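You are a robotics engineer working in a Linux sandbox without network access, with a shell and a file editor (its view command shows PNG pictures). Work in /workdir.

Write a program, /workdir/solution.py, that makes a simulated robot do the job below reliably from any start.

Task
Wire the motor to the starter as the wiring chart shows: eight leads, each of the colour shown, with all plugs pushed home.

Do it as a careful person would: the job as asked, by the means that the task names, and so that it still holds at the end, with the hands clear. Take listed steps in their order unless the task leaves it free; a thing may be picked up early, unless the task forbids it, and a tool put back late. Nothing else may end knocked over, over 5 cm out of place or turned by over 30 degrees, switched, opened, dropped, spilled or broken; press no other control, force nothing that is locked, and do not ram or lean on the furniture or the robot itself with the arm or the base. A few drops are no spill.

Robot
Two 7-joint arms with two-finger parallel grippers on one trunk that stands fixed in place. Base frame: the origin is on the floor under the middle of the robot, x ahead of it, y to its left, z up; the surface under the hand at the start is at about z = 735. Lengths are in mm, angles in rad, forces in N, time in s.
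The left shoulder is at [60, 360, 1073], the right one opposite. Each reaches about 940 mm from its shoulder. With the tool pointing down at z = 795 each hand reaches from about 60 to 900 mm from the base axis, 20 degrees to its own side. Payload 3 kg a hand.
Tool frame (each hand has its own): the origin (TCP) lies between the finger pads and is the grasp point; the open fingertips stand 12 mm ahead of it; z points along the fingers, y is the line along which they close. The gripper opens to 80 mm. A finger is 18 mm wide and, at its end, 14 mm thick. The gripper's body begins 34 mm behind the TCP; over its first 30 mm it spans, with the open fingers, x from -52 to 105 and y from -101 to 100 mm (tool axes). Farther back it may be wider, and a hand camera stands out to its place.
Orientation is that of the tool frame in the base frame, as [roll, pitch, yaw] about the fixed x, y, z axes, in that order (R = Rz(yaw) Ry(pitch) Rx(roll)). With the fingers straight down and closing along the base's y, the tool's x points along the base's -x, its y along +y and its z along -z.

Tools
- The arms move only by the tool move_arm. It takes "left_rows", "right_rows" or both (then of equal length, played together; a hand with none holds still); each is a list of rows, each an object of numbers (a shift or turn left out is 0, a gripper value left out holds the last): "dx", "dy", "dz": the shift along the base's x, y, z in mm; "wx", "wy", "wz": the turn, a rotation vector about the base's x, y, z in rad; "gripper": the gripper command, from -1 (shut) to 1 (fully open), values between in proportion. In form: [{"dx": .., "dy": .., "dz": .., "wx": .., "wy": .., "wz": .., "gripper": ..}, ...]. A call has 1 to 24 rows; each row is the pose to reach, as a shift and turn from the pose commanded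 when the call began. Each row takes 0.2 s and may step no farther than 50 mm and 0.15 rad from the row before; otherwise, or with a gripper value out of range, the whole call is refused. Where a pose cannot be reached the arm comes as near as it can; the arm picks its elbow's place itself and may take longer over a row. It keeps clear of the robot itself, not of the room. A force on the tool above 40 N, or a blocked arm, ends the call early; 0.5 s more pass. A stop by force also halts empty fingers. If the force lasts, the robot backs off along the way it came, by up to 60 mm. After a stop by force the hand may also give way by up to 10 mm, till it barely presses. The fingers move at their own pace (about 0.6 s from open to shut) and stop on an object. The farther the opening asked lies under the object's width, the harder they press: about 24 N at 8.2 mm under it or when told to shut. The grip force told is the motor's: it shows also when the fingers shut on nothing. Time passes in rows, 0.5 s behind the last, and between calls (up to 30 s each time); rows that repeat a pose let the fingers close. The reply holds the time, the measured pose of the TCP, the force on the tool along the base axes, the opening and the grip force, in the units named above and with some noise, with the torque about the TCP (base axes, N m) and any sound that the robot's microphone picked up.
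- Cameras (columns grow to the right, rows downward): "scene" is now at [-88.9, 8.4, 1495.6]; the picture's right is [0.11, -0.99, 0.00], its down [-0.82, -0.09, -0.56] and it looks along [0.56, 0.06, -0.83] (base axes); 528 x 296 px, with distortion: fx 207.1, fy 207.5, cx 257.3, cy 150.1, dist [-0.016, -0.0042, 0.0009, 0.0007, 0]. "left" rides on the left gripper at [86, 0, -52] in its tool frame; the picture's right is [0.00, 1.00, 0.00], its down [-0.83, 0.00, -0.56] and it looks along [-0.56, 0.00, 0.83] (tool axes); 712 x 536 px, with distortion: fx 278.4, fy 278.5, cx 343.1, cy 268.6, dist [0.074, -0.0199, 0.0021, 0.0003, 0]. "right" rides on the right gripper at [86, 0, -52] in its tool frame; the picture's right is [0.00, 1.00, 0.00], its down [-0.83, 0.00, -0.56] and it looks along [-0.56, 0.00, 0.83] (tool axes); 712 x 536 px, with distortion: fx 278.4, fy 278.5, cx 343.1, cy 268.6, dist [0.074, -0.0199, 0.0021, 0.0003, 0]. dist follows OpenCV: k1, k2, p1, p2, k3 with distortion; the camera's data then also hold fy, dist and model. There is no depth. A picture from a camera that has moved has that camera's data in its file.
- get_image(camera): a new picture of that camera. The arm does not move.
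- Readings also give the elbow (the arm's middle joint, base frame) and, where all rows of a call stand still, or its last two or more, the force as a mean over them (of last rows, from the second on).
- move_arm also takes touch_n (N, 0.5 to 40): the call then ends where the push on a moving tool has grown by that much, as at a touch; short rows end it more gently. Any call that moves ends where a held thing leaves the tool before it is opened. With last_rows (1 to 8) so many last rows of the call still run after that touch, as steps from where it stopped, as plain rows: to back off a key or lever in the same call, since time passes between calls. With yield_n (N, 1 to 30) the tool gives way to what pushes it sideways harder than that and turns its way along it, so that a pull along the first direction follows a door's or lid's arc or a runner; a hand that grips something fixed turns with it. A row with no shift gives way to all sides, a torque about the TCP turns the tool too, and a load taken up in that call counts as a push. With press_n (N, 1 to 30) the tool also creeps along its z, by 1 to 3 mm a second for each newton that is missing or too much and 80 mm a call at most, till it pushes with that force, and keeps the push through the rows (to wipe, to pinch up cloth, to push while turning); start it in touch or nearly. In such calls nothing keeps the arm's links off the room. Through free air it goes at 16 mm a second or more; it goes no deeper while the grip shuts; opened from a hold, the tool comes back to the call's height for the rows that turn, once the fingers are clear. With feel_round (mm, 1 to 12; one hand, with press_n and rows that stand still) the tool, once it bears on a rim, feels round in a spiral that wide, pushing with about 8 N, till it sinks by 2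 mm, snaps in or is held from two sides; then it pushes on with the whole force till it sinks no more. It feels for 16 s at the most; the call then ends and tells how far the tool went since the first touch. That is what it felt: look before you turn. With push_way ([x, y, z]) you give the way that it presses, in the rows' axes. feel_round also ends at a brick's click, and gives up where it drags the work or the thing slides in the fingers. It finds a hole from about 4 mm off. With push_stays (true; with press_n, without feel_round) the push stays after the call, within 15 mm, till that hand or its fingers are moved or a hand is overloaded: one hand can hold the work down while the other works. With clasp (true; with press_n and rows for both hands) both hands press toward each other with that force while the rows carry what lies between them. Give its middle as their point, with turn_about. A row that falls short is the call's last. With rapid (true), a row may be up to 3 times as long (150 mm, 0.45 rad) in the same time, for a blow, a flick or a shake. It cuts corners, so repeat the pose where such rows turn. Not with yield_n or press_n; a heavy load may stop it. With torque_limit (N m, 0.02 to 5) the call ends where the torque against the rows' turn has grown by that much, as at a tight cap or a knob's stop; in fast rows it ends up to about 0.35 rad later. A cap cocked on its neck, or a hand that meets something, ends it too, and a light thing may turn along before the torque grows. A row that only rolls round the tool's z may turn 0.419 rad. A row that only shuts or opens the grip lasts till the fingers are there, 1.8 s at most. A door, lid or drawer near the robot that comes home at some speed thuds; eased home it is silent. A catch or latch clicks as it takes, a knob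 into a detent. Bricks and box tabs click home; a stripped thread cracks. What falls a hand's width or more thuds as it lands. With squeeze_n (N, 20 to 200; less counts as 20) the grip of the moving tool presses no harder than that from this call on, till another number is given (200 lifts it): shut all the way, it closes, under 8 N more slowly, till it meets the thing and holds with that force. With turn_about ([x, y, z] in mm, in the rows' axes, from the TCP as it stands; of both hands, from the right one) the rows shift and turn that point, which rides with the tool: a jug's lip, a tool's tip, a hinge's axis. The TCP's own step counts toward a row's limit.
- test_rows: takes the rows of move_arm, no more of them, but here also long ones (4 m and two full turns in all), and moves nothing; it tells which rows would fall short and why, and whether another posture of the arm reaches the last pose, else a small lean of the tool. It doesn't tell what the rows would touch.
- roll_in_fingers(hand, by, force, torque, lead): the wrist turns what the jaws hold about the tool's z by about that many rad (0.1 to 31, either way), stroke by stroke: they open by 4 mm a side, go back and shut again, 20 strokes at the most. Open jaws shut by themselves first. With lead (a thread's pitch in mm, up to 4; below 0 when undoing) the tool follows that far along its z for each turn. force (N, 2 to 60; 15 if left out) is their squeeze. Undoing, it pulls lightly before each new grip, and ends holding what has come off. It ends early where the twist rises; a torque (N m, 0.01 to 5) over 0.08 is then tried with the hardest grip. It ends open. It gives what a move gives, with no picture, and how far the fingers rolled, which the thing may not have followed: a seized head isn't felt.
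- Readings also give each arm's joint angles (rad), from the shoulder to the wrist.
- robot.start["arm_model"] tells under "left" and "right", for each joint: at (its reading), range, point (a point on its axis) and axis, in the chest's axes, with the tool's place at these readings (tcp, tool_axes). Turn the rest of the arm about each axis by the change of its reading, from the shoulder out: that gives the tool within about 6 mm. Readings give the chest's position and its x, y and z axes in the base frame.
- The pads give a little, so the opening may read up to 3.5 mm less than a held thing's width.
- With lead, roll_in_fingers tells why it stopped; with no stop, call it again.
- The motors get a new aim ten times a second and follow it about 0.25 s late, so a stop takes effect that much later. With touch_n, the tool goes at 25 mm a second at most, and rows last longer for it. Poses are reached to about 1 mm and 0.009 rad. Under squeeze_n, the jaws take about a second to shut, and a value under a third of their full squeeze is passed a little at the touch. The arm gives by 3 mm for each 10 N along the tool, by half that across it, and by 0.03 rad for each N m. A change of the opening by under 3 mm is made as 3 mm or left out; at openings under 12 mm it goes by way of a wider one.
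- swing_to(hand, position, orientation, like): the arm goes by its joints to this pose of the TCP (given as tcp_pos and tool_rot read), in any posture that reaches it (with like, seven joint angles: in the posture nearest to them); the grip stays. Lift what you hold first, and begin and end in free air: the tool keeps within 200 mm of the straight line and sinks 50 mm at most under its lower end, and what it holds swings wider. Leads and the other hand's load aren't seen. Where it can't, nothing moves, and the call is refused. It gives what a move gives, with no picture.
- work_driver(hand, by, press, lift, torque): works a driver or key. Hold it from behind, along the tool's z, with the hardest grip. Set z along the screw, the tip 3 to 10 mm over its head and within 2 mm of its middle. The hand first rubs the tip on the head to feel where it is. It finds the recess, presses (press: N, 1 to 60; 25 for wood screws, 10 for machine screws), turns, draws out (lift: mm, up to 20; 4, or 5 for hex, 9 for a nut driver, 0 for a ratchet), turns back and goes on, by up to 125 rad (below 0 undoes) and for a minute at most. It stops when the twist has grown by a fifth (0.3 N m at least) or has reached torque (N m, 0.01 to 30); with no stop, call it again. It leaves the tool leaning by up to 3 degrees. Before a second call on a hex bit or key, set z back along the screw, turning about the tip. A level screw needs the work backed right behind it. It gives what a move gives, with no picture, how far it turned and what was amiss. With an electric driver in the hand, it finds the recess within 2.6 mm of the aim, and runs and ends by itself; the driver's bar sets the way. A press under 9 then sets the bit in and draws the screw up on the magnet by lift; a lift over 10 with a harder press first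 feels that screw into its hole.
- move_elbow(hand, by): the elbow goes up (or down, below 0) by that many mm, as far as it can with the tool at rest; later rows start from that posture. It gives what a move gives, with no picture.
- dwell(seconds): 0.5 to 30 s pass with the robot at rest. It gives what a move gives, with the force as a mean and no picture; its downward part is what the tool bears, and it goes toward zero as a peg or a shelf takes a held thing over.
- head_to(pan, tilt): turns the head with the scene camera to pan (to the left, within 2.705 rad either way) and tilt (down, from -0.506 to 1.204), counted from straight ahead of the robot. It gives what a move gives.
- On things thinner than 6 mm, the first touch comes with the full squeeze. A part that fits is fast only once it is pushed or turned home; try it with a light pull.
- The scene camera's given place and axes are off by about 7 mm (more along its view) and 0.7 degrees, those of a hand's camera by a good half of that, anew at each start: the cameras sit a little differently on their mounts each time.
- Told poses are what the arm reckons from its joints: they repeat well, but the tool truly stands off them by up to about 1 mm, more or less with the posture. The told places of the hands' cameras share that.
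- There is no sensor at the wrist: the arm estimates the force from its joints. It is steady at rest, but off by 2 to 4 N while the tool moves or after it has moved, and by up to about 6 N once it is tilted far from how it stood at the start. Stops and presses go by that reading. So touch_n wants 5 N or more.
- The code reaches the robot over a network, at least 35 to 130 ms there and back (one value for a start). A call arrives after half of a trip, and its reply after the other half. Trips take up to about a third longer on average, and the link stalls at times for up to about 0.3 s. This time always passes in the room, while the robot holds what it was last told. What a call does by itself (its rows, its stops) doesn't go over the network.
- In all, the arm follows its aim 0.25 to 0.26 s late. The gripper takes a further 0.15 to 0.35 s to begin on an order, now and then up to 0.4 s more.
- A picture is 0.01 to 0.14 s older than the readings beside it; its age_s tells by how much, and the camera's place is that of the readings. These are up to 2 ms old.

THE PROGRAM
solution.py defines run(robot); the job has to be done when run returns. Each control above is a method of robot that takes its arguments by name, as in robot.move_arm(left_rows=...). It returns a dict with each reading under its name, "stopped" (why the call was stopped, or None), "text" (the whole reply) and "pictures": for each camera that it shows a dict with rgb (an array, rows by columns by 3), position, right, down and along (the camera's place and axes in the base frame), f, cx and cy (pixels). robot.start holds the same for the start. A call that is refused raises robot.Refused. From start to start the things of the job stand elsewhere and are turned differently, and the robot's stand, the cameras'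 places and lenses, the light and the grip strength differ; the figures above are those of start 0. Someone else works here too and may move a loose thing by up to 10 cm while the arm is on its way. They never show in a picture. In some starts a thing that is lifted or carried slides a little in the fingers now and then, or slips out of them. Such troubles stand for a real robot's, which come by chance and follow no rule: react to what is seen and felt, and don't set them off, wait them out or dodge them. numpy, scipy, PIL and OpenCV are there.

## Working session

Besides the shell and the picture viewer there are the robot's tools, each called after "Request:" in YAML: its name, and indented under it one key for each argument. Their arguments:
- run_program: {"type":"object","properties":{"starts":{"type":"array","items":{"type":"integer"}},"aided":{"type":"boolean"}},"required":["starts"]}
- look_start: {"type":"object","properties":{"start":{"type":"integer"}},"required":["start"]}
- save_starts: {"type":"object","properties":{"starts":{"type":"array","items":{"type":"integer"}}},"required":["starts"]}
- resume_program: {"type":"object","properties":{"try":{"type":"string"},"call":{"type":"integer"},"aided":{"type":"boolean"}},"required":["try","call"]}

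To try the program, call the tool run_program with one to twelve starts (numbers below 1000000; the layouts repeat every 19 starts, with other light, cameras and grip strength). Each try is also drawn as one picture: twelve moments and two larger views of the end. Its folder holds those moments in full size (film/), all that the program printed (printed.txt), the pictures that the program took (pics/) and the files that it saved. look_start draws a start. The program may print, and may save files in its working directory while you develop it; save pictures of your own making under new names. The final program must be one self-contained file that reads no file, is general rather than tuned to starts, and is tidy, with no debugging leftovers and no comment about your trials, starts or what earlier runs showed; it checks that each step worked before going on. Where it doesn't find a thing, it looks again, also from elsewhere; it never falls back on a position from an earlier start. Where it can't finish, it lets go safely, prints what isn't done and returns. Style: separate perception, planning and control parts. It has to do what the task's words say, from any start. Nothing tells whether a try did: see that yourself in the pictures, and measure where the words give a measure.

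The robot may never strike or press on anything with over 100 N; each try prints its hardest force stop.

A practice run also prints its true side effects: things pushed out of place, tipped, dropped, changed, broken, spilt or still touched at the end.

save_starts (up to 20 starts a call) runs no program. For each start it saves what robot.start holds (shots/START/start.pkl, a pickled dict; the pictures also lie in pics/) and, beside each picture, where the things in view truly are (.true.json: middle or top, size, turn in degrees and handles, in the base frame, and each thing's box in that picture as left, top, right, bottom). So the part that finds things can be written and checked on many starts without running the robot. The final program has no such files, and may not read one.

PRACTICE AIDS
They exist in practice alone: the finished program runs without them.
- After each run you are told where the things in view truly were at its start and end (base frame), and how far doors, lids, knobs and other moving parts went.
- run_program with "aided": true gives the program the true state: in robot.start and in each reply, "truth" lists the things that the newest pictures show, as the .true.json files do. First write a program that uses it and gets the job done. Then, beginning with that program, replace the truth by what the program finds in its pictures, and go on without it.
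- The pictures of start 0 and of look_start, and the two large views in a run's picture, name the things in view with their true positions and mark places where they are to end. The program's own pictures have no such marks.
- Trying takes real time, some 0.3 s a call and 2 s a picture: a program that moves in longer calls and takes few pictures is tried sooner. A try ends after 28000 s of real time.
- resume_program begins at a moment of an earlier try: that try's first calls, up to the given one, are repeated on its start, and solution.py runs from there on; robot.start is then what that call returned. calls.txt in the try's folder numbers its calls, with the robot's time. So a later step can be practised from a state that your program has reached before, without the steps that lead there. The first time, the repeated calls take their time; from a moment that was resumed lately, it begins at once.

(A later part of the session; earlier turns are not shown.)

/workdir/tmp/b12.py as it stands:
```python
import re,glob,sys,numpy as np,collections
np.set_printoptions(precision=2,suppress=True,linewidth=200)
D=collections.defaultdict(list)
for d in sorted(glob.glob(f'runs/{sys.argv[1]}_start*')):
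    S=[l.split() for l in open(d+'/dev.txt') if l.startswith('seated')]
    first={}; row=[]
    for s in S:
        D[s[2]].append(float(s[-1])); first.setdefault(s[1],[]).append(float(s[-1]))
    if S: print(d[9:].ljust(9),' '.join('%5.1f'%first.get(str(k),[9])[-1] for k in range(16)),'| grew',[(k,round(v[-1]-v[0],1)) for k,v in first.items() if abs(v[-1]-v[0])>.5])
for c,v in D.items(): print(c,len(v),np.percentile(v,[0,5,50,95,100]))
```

View /workdir/runs/034_start57/film.png

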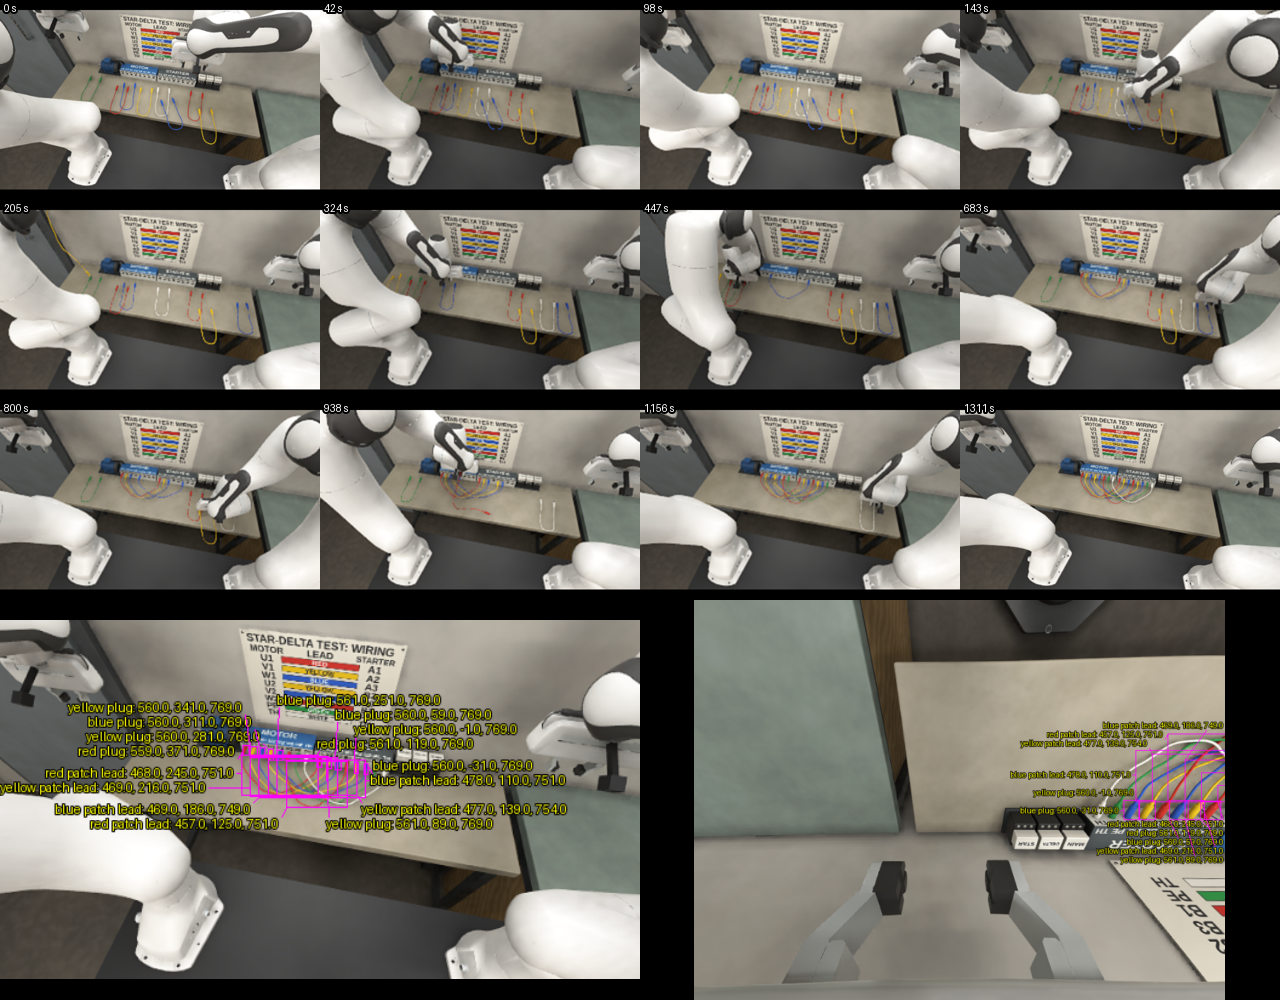

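Request:
run_program:
  starts: [100,101,102,103,104,105,106,107,108,109,110,111]

```text
start 100: the program ran to its end; ended at 1688 s after 1239 calls; force stops 4, the hardest at 45 N; side effects: none; picture: runs/035_start100/film.png
truly, at the start (base frame, mm): red patch lead middle [453.0, 351.0, 739.0]; red plug middle [555.0, 410.0, 741.0], turned 105.0 degrees; red plug middle [571.0, 353.0, 741.0], turned 106.0 degrees; yellow patch lead middle [451.0, -337.0, 738.0]; yellow plug middle [560.0, -287.0, 741.0], turned 97.0 degrees; yellow plug middle [569.0, -359.0, 741.0], turned 97.0 degrees; blue patch lead middle [436.0, 273.0, 739.0]; blue plug middle [548.0, 289.0, 741.0], turned 78.0 degrees; blue plug middle [550.0, 232.0, 741.0], turned 87.0 degrees; yellow patch lead middle [432.0, 133.0, 738.0]; yellow plug middle [546.0, 169.0, 741.0], turned 90.0 degrees; yellow plug middle [546.0, 97.0, 741.0], turned 90.0 degrees; blue patch lead middle [386.0, -32.0, 739.0]; blue plug middle [503.0, -51.0, 741.0], turned 60.0 degrees; blue plug middle [470.0, -119.0, 741.0], turned 65.0 degrees; red patch lead middle [465.0, -115.0, 738.0]
truly, at the end (base frame, mm): red patch lead middle [522.0, 187.0, 755.0]; red plug middle [611.0, 69.0, 769.0], turned 89.0 degrees; yellow patch lead middle [527.0, 90.0, 755.0]; yellow plug middle [611.0, 231.0, 769.0], turned 91.0 degrees; yellow plug middle [610.0, -51.0, 769.0], turned 89.0 degrees; blue patch lead middle [528.0, 61.0, 751.0]; blue plug middle [611.0, 202.0, 769.0], turned 91.0 degrees; blue plug middle [610.0, -81.0, 769.0], turned 89.0 degrees; yellow patch lead middle [519.0, 165.0, 750.0]; yellow plug middle [611.0, 39.0, 769.0], turned 89.0 degrees; blue patch lead middle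 [518.0, 135.0, 752.0]; blue plug middle [611.0, 9.0, 769.0], turned 89.0 degrees; red patch lead middle [509.0, 76.0, 747.0]; red plug middle [611.0, 172.0, 769.0], turned 91.0 degrees; red plug middle [611.0, -21.0, 769.0], turned 89.0 degrees; green patch lead middle [518.0, 16.0, 752.0]
Trying again: the left hand did not get where it was sent.
Trying again: the left hand did not get where it was sent.
Trying again: the left hand did not get where it was sent.
Trying again: the left hand did not get where it was sent.
Trying again: a red plug has slid too far in the fingers.
All eight leads are wired as the chart shows, with all plugs home.

start 101: the program ran to its end; ended at 1188 s after 877 calls; force stops 0; side effects: none; picture: runs/035_start101/film.png
truly, at the start (base frame, mm): red patch lead middle [428.0, 307.0, 738.0]; red plug middle [548.0, 311.0, 741.0], turned 74.0 degrees; red plug middle [528.0, 242.0, 741.0], turned 74.0 degrees; yellow patch lead middle [430.0, -465.0, 738.0]; yellow plug middle [512.0, -378.0, 741.0], turned 119.0 degrees; yellow plug middle [547.0, -441.0, 741.0], turned 119.0 degrees; blue patch lead middle [459.0, 172.0, 738.0]; blue plug middle [574.0, 205.0, 741.0], turned 88.0 degrees; blue plug middle [572.0, 133.0, 741.0], turned 88.0 degrees; yellow patch lead middle [444.0, 44.0, 738.0]; yellow plug middle [553.0, 93.0, 741.0], turned 96.0 degrees; yellow plug middle [561.0, 21.0, 741.0], turned 96.0 degrees; blue patch lead middle [391.0, -164.0, 737.0]; blue plug middle [505.0, -129.0, 741.0], turned 90.0 degrees; blue plug middle [505.0, -201.0, 741.0], turned 90.0 degrees; red patch lead middle [372.0, -299.0, 737.0]
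truly, at the end (base frame, mm): red patch lead middle [519.0, 97.0, 750.0]; red plug middle [609.0, 222.0, 769.0], turned 90.0 degrees; red plug middle [611.0, -31.0, 769.0], turned 89.0 degrees; yellow patch lead middle [526.0, -10.0, 758.0]; yellow plug middle [610.0, 132.0, 769.0], turned 90.0 degrees; yellow plug middle [610.0, -151.0, 769.0], turned 89.0 degrees; blue patch lead middle [518.0, 36.0, 752.0]; blue plug middle [609.0, 162.0, 769.0], turned 90.0 degrees; blue plug middle [610.0, -91.0, 769.0], turned 89.0 degrees; yellow patch lead middle [519.0, 66.0, 749.0]; yellow plug middle [609.0, 192.0, 769.0], turned 90.0 degrees; yellow plug middle [611.0, -61.0, 769.0], turned 89.0 degrees; blue patch lead middle [528.0, -40.0, 751.0]; blue plug middle [610.0, 102.0, 769.0], turned 90.0 degrees; blue plug middle [610.0, -181.0, 769.0], turned 89.0 degrees; red patch lead middle [507.0, -25.0, 750.0]
All eight leads are wired as the chart shows, with all plugs home.

start 102: the program ran to its end; ended at 1370 s after 986 calls; force stops 0; side effects: none; picture: runs/035_start102/film.png
truly, at the start (base frame, mm): red patch lead middle [455.0, 181.0, 738.0]; red plug middle [564.0, 234.0, 741.0], turned 99.0 degrees; red plug middle [572.0, 162.0, 741.0], turned 98.0 degrees; yellow patch lead middle [388.0, -454.0, 737.0]; yellow plug middle [499.0, -409.0, 741.0], turned 94.0 degrees; yellow plug middle [504.0, -481.0, 741.0], turned 94.0 degrees; blue patch lead middle [453.0, 165.0, 738.0]; blue plug middle [579.0, 199.0, 741.0], turned 89.0 degrees; blue plug middle [554.0, 127.0, 741.0], turned 97.0 degrees; yellow patch lead middle [365.0, 130.0, 739.0]; yellow plug middle [483.0, 162.0, 741.0], turned 95.0 degrees; yellow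 plug middle [474.0, 84.0, 741.0], turned 84.0 degrees; blue patch lead middle [366.0, -211.0, 736.0]; blue plug middle [469.0, -151.0, 741.0], turned 103.0 degrees; blue plug middle [485.0, -220.0, 741.0], turned 103.0 degrees; red patch lead middle [463.0, -295.0, 738.0]
truly, at the end (base frame, mm): red patch lead middle [519.0, 94.0, 752.0]; red plug middle [609.0, 221.0, 769.0], turned 91.0 degrees; red plug middle [612.0, -31.0, 769.0], turned 89.0 degrees; yellow patch lead middle [526.0, -11.0, 755.0]; yellow plug middle [610.0, 131.0, 769.0], turned 91.0 degrees; yellow plug middle [610.0, -151.0, 769.0], turned 89.0 degrees; blue patch lead middle [518.0, 35.0, 751.0]; blue plug middle [610.0, 161.0, 769.0], turned 91.0 degrees; blue plug middle [611.0, -91.0, 769.0], turned 89.0 degrees; yellow patch lead middle [519.0, 65.0, 750.0]; yellow plug middle [610.0, 191.0, 769.0], turned 91.0 degrees; yellow plug middle [611.0, -61.0, 769.0], turned 89.0 degrees; blue patch lead middle [527.0, -39.0, 754.0]; blue plug middle [610.0, 101.0, 769.0], turned 91.0 degrees; blue plug middle [610.0, -181.0, 769.0], turned 89.0 degrees; red patch lead middle [509.0, -27.0, 747.0]
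All eight leads are wired as the chart shows, with all plugs home.

start 103: the program ran to its end; ended at 267 s after 166 calls; force stops 0; side effects: none; picture: runs/035_start103/film.png
truly, at the start (base frame, mm): red patch lead middle [487.0, 349.0, 738.0]; red plug middle [602.0, 384.0, 741.0], turned 89.0 degrees; red plug middle [601.0, 312.0, 741.0], turned 89.0 degrees; yellow patch lead middle [457.0, -234.0, 737.0]; yellow plug middle [575.0, -214.0, 741.0], turned 82.0 degrees; yellow plug middle [565.0, -285.0, 741.0], turned 82.0 degrees; blue patch lead middle [514.0, 310.0, 738.0]; blue plug middle [627.0, 347.0, 741.0], turned 90.0 degrees; blue plug middle [627.0, 275.0, 741.0], turned 90.0 degrees; yellow patch lead middle [473.0, 202.0, 738.0]; yellow plug middle [586.0, 242.0, 741.0], turned 92.0 degrees; yellow plug middle [588.0, 170.0, 741.0], turned 92.0 degrees; blue patch lead middle [421.0, 57.0, 738.0]; blue plug middle [540.0, 67.0, 741.0], turned 78.0 degrees; blue plug middle [523.0, -3.0, 741.0], turned 77.0 degrees; red patch lead middle [447.0, -74.0, 737.0]
truly, at the end (base frame, mm): red patch lead middle [487.0, 349.0, 738.0]; yellow patch lead middle [457.0, -234.0, 737.0]; yellow plug middle [575.0, -214.0, 741.0], turned 82.0 degrees; yellow plug middle [565.0, -285.0, 741.0], turned 82.0 degrees; blue patch lead middle [514.0, 310.0, 738.0]; yellow patch lead middle [473.0, 202.0, 738.0]; yellow plug middle [588.0, 170.0, 741.0], turned 92.0 degrees; blue patch lead middle [421.0, 57.0, 738.0]; blue plug middle [540.0, 67.0, 741.0], turned 78.0 degrees; blue plug middle [523.0, -3.0, 741.0], turned 77.0 degrees; red patch lead middle [447.0, -74.0, 737.0]; red plug middle [561.0, -38.0, 741.0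], turned 90.0 degrees; red plug middle [561.0, -109.0, 741.0], turned 90.0 degrees; green patch lead middle [506.0, 452.0, 738.0]; white patch lead middle [509.0, 76.0, 738.0]; white plug middle [622.0, 113.0, 741.0], turned 90.0 degrees
Giving up: the chart could not be read.
Not done: no plug is home in sockets [1, 2, 3, 4, 5, 6, 7, 8, 9, 10, 11, 12, 13, 14, 15, 16], counted from the left.

start 104: the program ran to its end; ended at 1284 s after 943 calls; force stops 0; side effects: none; picture: runs/035_start104/film.png
truly, at the start (base frame, mm): red patch lead middle [348.0, 339.0, 737.0]; red plug middle [467.0, 348.0, 741.0], turned 77.0 degrees; red plug middle [451.0, 278.0, 741.0], turned 77.0 degrees; yellow patch lead middle [308.0, -323.0, 736.0]; yellow plug middle [427.0, -330.0, 741.0], turned 69.0 degrees; yellow plug middle [401.0, -397.0, 741.0], turned 69.0 degrees; blue patch lead middle [398.0, 210.0, 738.0]; blue plug middle [513.0, 240.0, 741.0], turned 87.0 degrees; blue plug middle [509.0, 168.0, 741.0], turned 87.0 degrees; yellow patch lead middle [350.0, 73.0, 738.0]; yellow plug middle [454.0, 121.0, 741.0], turned 97.0 degrees; yellow plug middle [473.0, 52.0, 741.0], turned 92.0 degrees; blue patch lead middle [330.0, -113.0, 737.0]; blue plug middle [450.0, -114.0, 741.0], turned 72.0 degrees; blue plug middle [428.0, -183.0, 741.0], turned 72.0 degrees; red patch lead middle [377.0, -269.0, 738.0]
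truly, at the end (base frame, mm): red patch lead middle [468.0, 144.0, 751.0]; red plug middle [559.0, 271.0, 769.0], turned 91.0 degrees; red plug middle [561.0, 19.0, 769.0], turned 89.0 degrees; yellow patch lead middle [477.0, 40.0, 755.0]; yellow plug middle [560.0, 181.0, 769.0], turned 91.0 degrees; yellow plug middle [560.0, -101.0, 769.0], turned 89.0 degrees; blue patch lead middle [469.0, 86.0, 749.0]; blue plug middle [560.0, 211.0, 769.0], turned 91.0 degrees; blue plug middle [561.0, -41.0, 769.0], turned 89.0 degrees; yellow patch lead middle [468.0, 116.0, 751.0]; yellow plug middle [560.0, 241.0, 769.0], turned 91.0 degrees; yellow plug middle [561.0, -11.0, 769.0], turned 89.0 degrees; blue patch lead middle [477.0, 9.0, 755.0]; blue plug middle [561.0, 151.0, 769.0], turned 91.0 degrees; blue plug middle [560.0, -131.0, 769.0], turned 89.0 degrees; red patch lead middle [462.0, 43.0, 750.0]
All eight leads are wired as the chart shows, with all plugs home.

start 105: the program ran to its end; ended at 1307 s after 953 calls; force stops 0; side effects: none; picture: runs/035_start105/film.png
truly, at the start (base frame, mm): red patch lead middle [356.0, 400.0, 738.0]; red plug middle [482.0, 393.0, 741.0], turned 71.0 degrees; red plug middle [433.0, 305.0, 741.0], turned 58.0 degrees; yellow patch lead middle [334.0, -214.0, 737.0]; yellow plug middle [453.0, -224.0, 741.0], turned 68.0 degrees; yellow plug middle [425.0, -290.0, 741.0], turned 68.0 degrees; blue patch lead middle [413.0, 310.0, 738.0]; blue plug middle [527.0, 347.0, 741.0], turned 91.0 degrees; blue plug middle [527.0, 275.0, 741.0], turned 90.0 degrees; yellow patch lead middle [382.0, 195.0, 738.0]; yellow plug middle [494.0, 237.0, 741.0], turned 93.0 degrees; yellow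 plug middle [498.0, 165.0, 741.0], turned 93.0 degrees; blue patch lead middle [346.0, -68.0, 738.0]; blue plug middle [435.0, 14.0, 741.0], turned 115.0 degrees; blue plug middle [463.0, -52.0, 741.0], turned 117.0 degrees; red patch lead middle [397.0, -115.0, 738.0]
truly, at the end (base frame, mm): red patch lead middle [468.0, 245.0, 751.0]; red plug middle [560.0, 118.0, 769.0], turned 89.0 degrees; yellow patch lead middle [468.0, 214.0, 752.0]; yellow plug middle [560.0, 88.0, 769.0], turned 89.0 degrees; blue patch lead middle [469.0, 186.0, 749.0]; blue plug middle [560.0, 58.0, 769.0], turned 89.0 degrees; yellow patch lead middle [476.0, 140.0, 757.0]; yellow plug middle [560.0, -2.0, 769.0], turned 90.0 degrees; blue patch lead middle [478.0, 110.0, 751.0]; blue plug middle [560.0, 251.0, 769.0], turned 91.0 degrees; blue plug middle [560.0, -32.0, 769.0], turned 89.0 degrees; red patch lead middle [457.0, 125.0, 749.0]; red plug middle [560.0, 222.0, 769.0], turned 90.0 degrees; red plug middle [560.0, 28.0, 769.0], turned 90.0 degrees; green patch lead middle [468.0, 65.0, 752.0]; green plug middle [560.0, 192.0, 769.0], turned 90.0 degrees
Trying again: the left hand did not get where it was sent.
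All eight leads are wired as the chart shows, with all plugs home.

start 106: the program ran to its end; ended at 1322 s after 986 calls; force stops 0; side effects: none; picture: runs/035_start106/film.png
truly, at the start (base frame, mm): red patch lead middle [489.0, 383.0, 738.0]; red plug middle [607.0, 360.0, 741.0], turned 61.0 degrees; red plug middle [572.0, 297.0, 741.0], turned 61.0 degrees; yellow patch lead middle [435.0, -319.0, 737.0]; yellow plug middle [553.0, -303.0, 741.0], turned 81.0 degrees; yellow plug middle [541.0, -373.0, 741.0], turned 81.0 degrees; blue patch lead middle [490.0, 246.0, 738.0]; blue plug middle [609.0, 251.0, 741.0], turned 75.0 degrees; blue plug middle [590.0, 181.0, 741.0], turned 75.0 degrees; yellow patch lead middle [484.0, 111.0, 738.0]; yellow plug middle [600.0, 141.0, 741.0], turned 87.0 degrees; yellow plug middle [596.0, 69.0, 741.0], turned 87.0 degrees; blue patch lead middle [410.0, -66.0, 737.0]; blue plug middle [528.0, -41.0, 741.0], turned 91.0 degrees; blue plug middle [518.0, -108.0, 741.0], turned 83.0 degrees; red patch lead middle [503.0, -223.0, 738.0]
truly, at the end (base frame, mm): red patch lead middle [572.0, 149.0, 750.0]; red plug middle [661.0, 19.0, 769.0], turned 89.0 degrees; yellow patch lead middle [571.0, 118.0, 754.0]; yellow plug middle [661.0, -11.0, 769.0], turned 89.0 degrees; blue patch lead middle [582.0, 15.0, 752.0]; blue plug middle [663.0, 159.0, 769.0], turned 91.0 degrees; blue plug middle [660.0, -131.0, 769.0], turned 89.0 degrees; yellow patch lead middle [582.0, 44.0, 752.0]; yellow plug middle [663.0, 189.0, 769.0], turned 91.0 degrees; yellow plug middle [660.0, -101.0, 769.0], turned 89.0 degrees; blue patch lead middle [572.0, 89.0, 751.0]; blue plug middle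 [662.0, 219.0, 769.0], turned 91.0 degrees; blue plug middle [661.0, -41.0, 769.0], turned 89.0 degrees; red patch lead middle [560.0, 29.0, 750.0]; red plug middle [664.0, 129.0, 769.0], turned 91.0 degrees; red plug middle [661.0, -71.0, 769.0], turned 89.0 degrees
All eight leads are wired as the chart shows, with all plugs home.

start 107: the program ran to its end; ended at 1325 s after 922 calls; force stops 0; side effects: none; picture: runs/035_start107/film.png
truly, at the start (base frame, mm): red patch lead middle [561.0, 376.0, 738.0]; red plug middle [678.0, 408.0, 741.0], turned 88.0 degrees; red plug middle [672.0, 335.0, 741.0], turned 91.0 degrees; yellow patch lead middle [487.0, -356.0, 737.0]; yellow plug middle [568.0, -268.0, 741.0], turned 120.0 degrees; yellow plug middle [604.0, -330.0, 741.0], turned 120.0 degrees; blue patch lead middle [547.0, 247.0, 738.0]; blue plug middle [659.0, 286.0, 741.0], turned 92.0 degrees; blue plug middle [662.0, 214.0, 741.0], turned 92.0 degrees; yellow patch lead middle [451.0, 195.0, 735.0]; yellow plug middle [558.0, 248.0, 741.0], turned 99.0 degrees; yellow plug middle [569.0, 178.0, 741.0], turned 99.0 degrees; blue patch lead middle [476.0, -48.0, 737.0]; blue plug middle [594.0, -32.0, 741.0], turned 80.0 degrees; blue plug middle [582.0, -102.0, 741.0], turned 80.0 degrees; red patch lead middle [533.0, -190.0, 738.0]
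truly, at the end (base frame, mm): red patch lead middle [607.0, 75.0, 750.0]; red plug middle [710.0, 171.0, 769.0], turned 91.0 degrees; red plug middle [711.0, -21.0, 769.0], turned 89.0 degrees; yellow patch lead middle [617.0, 164.0, 754.0]; yellow plug middle [711.0, 39.0, 769.0], turned 89.0 degrees; blue patch lead middle [619.0, 135.0, 749.0]; blue plug middle [711.0, 9.0, 769.0], turned 89.0 degrees; yellow patch lead middle [628.0, 89.0, 751.0]; yellow plug middle [710.0, 231.0, 769.0], turned 91.0 degrees; yellow plug middle [710.0, -51.0, 769.0], turned 89.0 degrees; blue patch lead middle [628.0, 60.0, 752.0]; blue plug middle [710.0, 201.0, 769.0], turned 91.0 degrees; blue plug middle [710.0, -81.0, 769.0], turned 89.0 degrees; red patch lead middle [618.0, 195.0, 753.0]; red plug middle [711.0, 69.0, 769.0], turned 89.0 degrees; green patch lead middle [617.0, 16.0, 754.0]
All eight leads are wired as the chart shows, with all plugs home.

start 108: the program ran to its end; ended at 1390 s after 970 calls; force stops 0; side effects: none; picture: runs/035_start108/film.png
truly, at the start (base frame, mm): red patch lead middle [490.0, 485.0, 738.0]; red plug middle [607.0, 463.0, 741.0], turned 61.0 degrees; red plug middle [573.0, 400.0, 741.0], turned 61.0 degrees; yellow patch lead middle [509.0, -292.0, 738.0]; yellow plug middle [623.0, -257.0, 741.0], turned 89.0 degrees; yellow plug middle [622.0, -329.0, 741.0], turned 89.0 degrees; blue patch lead middle [501.0, 314.0, 738.0]; blue plug middle [614.0, 352.0, 741.0], turned 91.0 degrees; blue plug middle [615.0, 280.0, 741.0], turned 91.0 degrees; yellow patch lead middle [413.0, 278.0, 737.0]; yellow plug middle [529.0, 306.0, 741.0], turned 87.0 degrees; yellow plug middle [524.0,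 235.0, 741.0], turned 86.0 degrees; blue patch lead middle [506.0, 15.0, 738.0]; blue plug middle [625.0, 7.0, 741.0], turned 69.0 degrees; blue plug middle [599.0, -60.0, 741.0], turned 69.0 degrees; red patch lead middle [460.0, -122.0, 738.0]
truly, at the end (base frame, mm): red patch lead middle [568.0, 245.0, 754.0]; red plug middle [661.0, 119.0, 769.0], turned 89.0 degrees; yellow patch lead middle [576.0, 140.0, 756.0]; yellow plug middle [660.0, -1.0, 769.0], turned 89.0 degrees; blue patch lead middle [569.0, 184.0, 750.0]; blue plug middle [660.0, 59.0, 769.0], turned 89.0 degrees; yellow patch lead middle [570.0, 216.0, 749.0]; yellow plug middle [660.0, 89.0, 769.0], turned 89.0 degrees; blue patch lead middle [578.0, 110.0, 752.0]; blue plug middle [660.0, -31.0, 769.0], turned 89.0 degrees; red patch lead middle [557.0, 126.0, 750.0]; red plug middle [660.0, 222.0, 769.0], turned 90.0 degrees; red plug middle [660.0, 29.0, 769.0], turned 90.0 degrees; green patch lead middle [567.0, 65.0, 754.0]; green plug middle [660.0, 192.0, 769.0], turned 90.0 degrees; green plug middle [659.0, -61.0, 769.0], turned 90.0 degrees
All eight leads are wired as the chart shows, with all plugs home.

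start 109: the program ran to its end; ended at 1304 s after 927 calls; force stops 0; side effects: none; picture: runs/035_start109/film.png
truly, at the start (base frame, mm): red patch lead middle [364.0, 404.0, 738.0]; red plug middle [484.0, 393.0, 741.0], turned 68.0 degrees; red plug middle [455.0, 326.0, 741.0], turned 66.0 degrees; yellow patch lead middle [355.0, -278.0, 737.0]; yellow plug middle [462.0, -226.0, 741.0], turned 98.0 degrees; yellow plug middle [473.0, -297.0, 741.0], turned 98.0 degrees; blue patch lead middle [414.0, 311.0, 738.0]; blue plug middle [527.0, 347.0, 741.0], turned 90.0 degrees; blue plug middle [527.0, 275.0, 741.0], turned 90.0 degrees; yellow patch lead middle [385.0, 177.0, 738.0]; yellow plug middle [497.0, 223.0, 741.0], turned 96.0 degrees; yellow plug middle [501.0, 151.0, 741.0], turned 92.0 degrees; blue patch lead middle [291.0, -11.0, 734.0]; blue plug middle [408.0, 12.0, 741.0], turned 84.0 degrees; blue plug middle [400.0, -60.0, 741.0], turned 84.0 degrees; red patch lead middle [339.0, -158.0, 737.0]
truly, at the end (base frame, mm): red patch lead middle [458.0, 125.0, 748.0]; red plug middle [560.0, 221.0, 769.0], turned 91.0 degrees; red plug middle [560.0, 28.0, 769.0], turned 89.0 degrees; yellow patch lead middle [476.0, 139.0, 759.0]; yellow plug middle [560.0, 282.0, 769.0], turned 90.0 degrees; yellow plug middle [560.0, -2.0, 769.0], turned 90.0 degrees; blue patch lead middle [469.0, 184.0, 751.0]; blue plug middle [560.0, 312.0, 769.0], turned 90.0 degrees; blue plug middle [560.0, 59.0, 769.0], turned 89.0 degrees; yellow patch lead middle [469.0, 215.0, 750.0]; yellow plug middle [560.0, 341.0, 769.0], turned 91.0 degrees; yellow plug middle [560.0, 88.0, 769.0], turned 89.0 degrees; blue patch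 lead middle [476.0, 111.0, 755.0]; blue plug middle [560.0, 251.0, 769.0], turned 91.0 degrees; blue plug middle [560.0, -32.0, 769.0], turned 89.0 degrees; red patch lead middle [468.0, 246.0, 751.0]
All eight leads are wired as the chart shows, with all plugs home.

start 110: the program ran to its end; ended at 1985 s after 1487 calls; force stops 0; side effects: none; picture: runs/035_start110/film.png
truly, at the start (base frame, mm): red patch lead middle [468.0, 301.0, 738.0]; red plug middle [569.0, 364.0, 741.0], turned 104.0 degrees; red plug middle [587.0, 294.0, 741.0], turned 104.0 degrees; yellow patch lead middle [479.0, -315.0, 738.0]; yellow plug middle [599.0, -331.0, 741.0], turned 63.0 degrees; yellow plug middle [566.0, -395.0, 741.0], turned 63.0 degrees; blue patch lead middle [495.0, 199.0, 738.0]; blue plug middle [607.0, 239.0, 741.0], turned 92.0 degrees; blue plug middle [610.0, 167.0, 741.0], turned 92.0 degrees; yellow patch lead middle [510.0, 102.0, 738.0]; yellow plug middle [626.0, 131.0, 741.0], turned 86.0 degrees; yellow plug middle [622.0, 59.0, 741.0], turned 86.0 degrees; blue patch lead middle [455.0, -181.0, 738.0]; blue plug middle [533.0, -100.0, 741.0], turned 112.0 degrees; blue plug middle [582.0, -165.0, 741.0], turned 113.0 degrees; red patch lead middle [417.0, -206.0, 737.0]
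truly, at the end (base frame, mm): red patch lead middle [569.0, 145.0, 751.0]; red plug middle [663.0, 20.0, 769.0], turned 89.0 degrees; yellow patch lead middle [578.0, 38.0, 753.0]; yellow plug middle [663.0, 180.0, 769.0], turned 92.0 degrees; yellow plug middle [661.0, -100.0, 769.0], turned 89.0 degrees; blue patch lead middle [570.0, 86.0, 748.0]; blue plug middle [662.0, 210.0, 769.0], turned 92.0 degrees; blue plug middle [662.0, -40.0, 769.0], turned 88.0 degrees; yellow patch lead middle [570.0, 116.0, 751.0]; yellow plug middle [662.0, -10.0, 769.0], turned 89.0 degrees; blue patch lead middle [579.0, 10.0, 754.0]; blue plug middle [660.0, -130.0, 769.0], turned -92.0 degrees; blue plug middle [664.0, 150.0, 769.0], turned -88.0 degrees; red patch lead middle [563.0, 18.0, 756.0]; red plug middle [661.0, -71.0, 769.0], turned -91.0 degrees; red plug middle [665.0, 121.0, 769.0], turned 92.0 degrees
Trying again: a red plug has slid too far in the fingers.
Trying again: a red plug has slid too far in the fingers.
Trying again: a red plug has slid too far in the fingers.
Trying again: a red plug has slid too far in the fingers.
Trying again: a red plug has slid too far in the fingers.
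Trying again: a red plug has slid too far in the fingers.
Trying again: a red plug has slid too far in the fingers.
All eight leads are wired as the chart shows, with all plugs home.

start 111: the program ran to its end; ended at 1275 s after 908 calls; force stops 0; side effects: none; picture: runs/035_start111/film.png
truly, at the start (base frame, mm): red patch lead middle [435.0, 384.0, 738.0]; red plug middle [550.0, 417.0, 741.0], turned 88.0 degrees; red plug middle [548.0, 345.0, 741.0], turned 88.0 degrees; yellow patch lead middle [352.0, -361.0, 735.0]; yellow plug middle [447.0, -290.0, 741.0], turned 109.0 degrees; yellow plug middle [470.0, -357.0, 741.0], turned 109.0 degrees; blue patch lead middle [422.0, 247.0, 738.0]; blue plug middle [526.0, 306.0, 741.0], turned 102.0 degrees; blue plug middle [541.0, 236.0, 741.0], turned 102.0 degrees; yellow patch lead middle [430.0, 139.0, 738.0]; yellow plug middle [530.0, 191.0, 741.0], turned 99.0 degrees; yellow plug middle [554.0, 124.0, 741.0], turned 94.0 degrees; blue patch lead middle [401.0, -91.0, 737.0]; blue plug middle [512.0, -47.0, 741.0], turned 94.0 degrees; blue plug middle [517.0, -119.0, 741.0], turned 94.0 degrees; red patch lead middle [372.0, -177.0, 737.0]
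truly, at the end (base frame, mm): red patch lead middle [519.0, 196.0, 749.0]; red plug middle [609.0, 321.0, 769.0], turned 91.0 degrees; red plug middle [610.0, 69.0, 769.0], turned 89.0 degrees; yellow patch lead middle [528.0, 93.0, 760.0]; yellow plug middle [610.0, -51.0, 769.0], turned 90.0 degrees; blue patch lead middle [518.0, 134.0, 752.0]; blue plug middle [610.0, 9.0, 769.0], turned 90.0 degrees; yellow patch lead middle [519.0, 166.0, 750.0]; yellow plug middle [610.0, 291.0, 769.0], turned 91.0 degrees; yellow plug middle [610.0, 39.0, 769.0], turned 90.0 degrees; blue patch lead middle [528.0, 61.0, 751.0]; blue plug middle [611.0, 201.0, 769.0], turned 91.0 degrees; blue plug middle [610.0, -81.0, 769.0], turned 89.0 degrees; red patch lead middle [507.0, 77.0, 749.0]; red plug middle [611.0, 172.0, 769.0], turned 90.0 degrees; red plug middle [610.0, -21.0, 769.0], turned 90.0 degrees
All eight leads are wired as the chart shows, with all plugs home.
```

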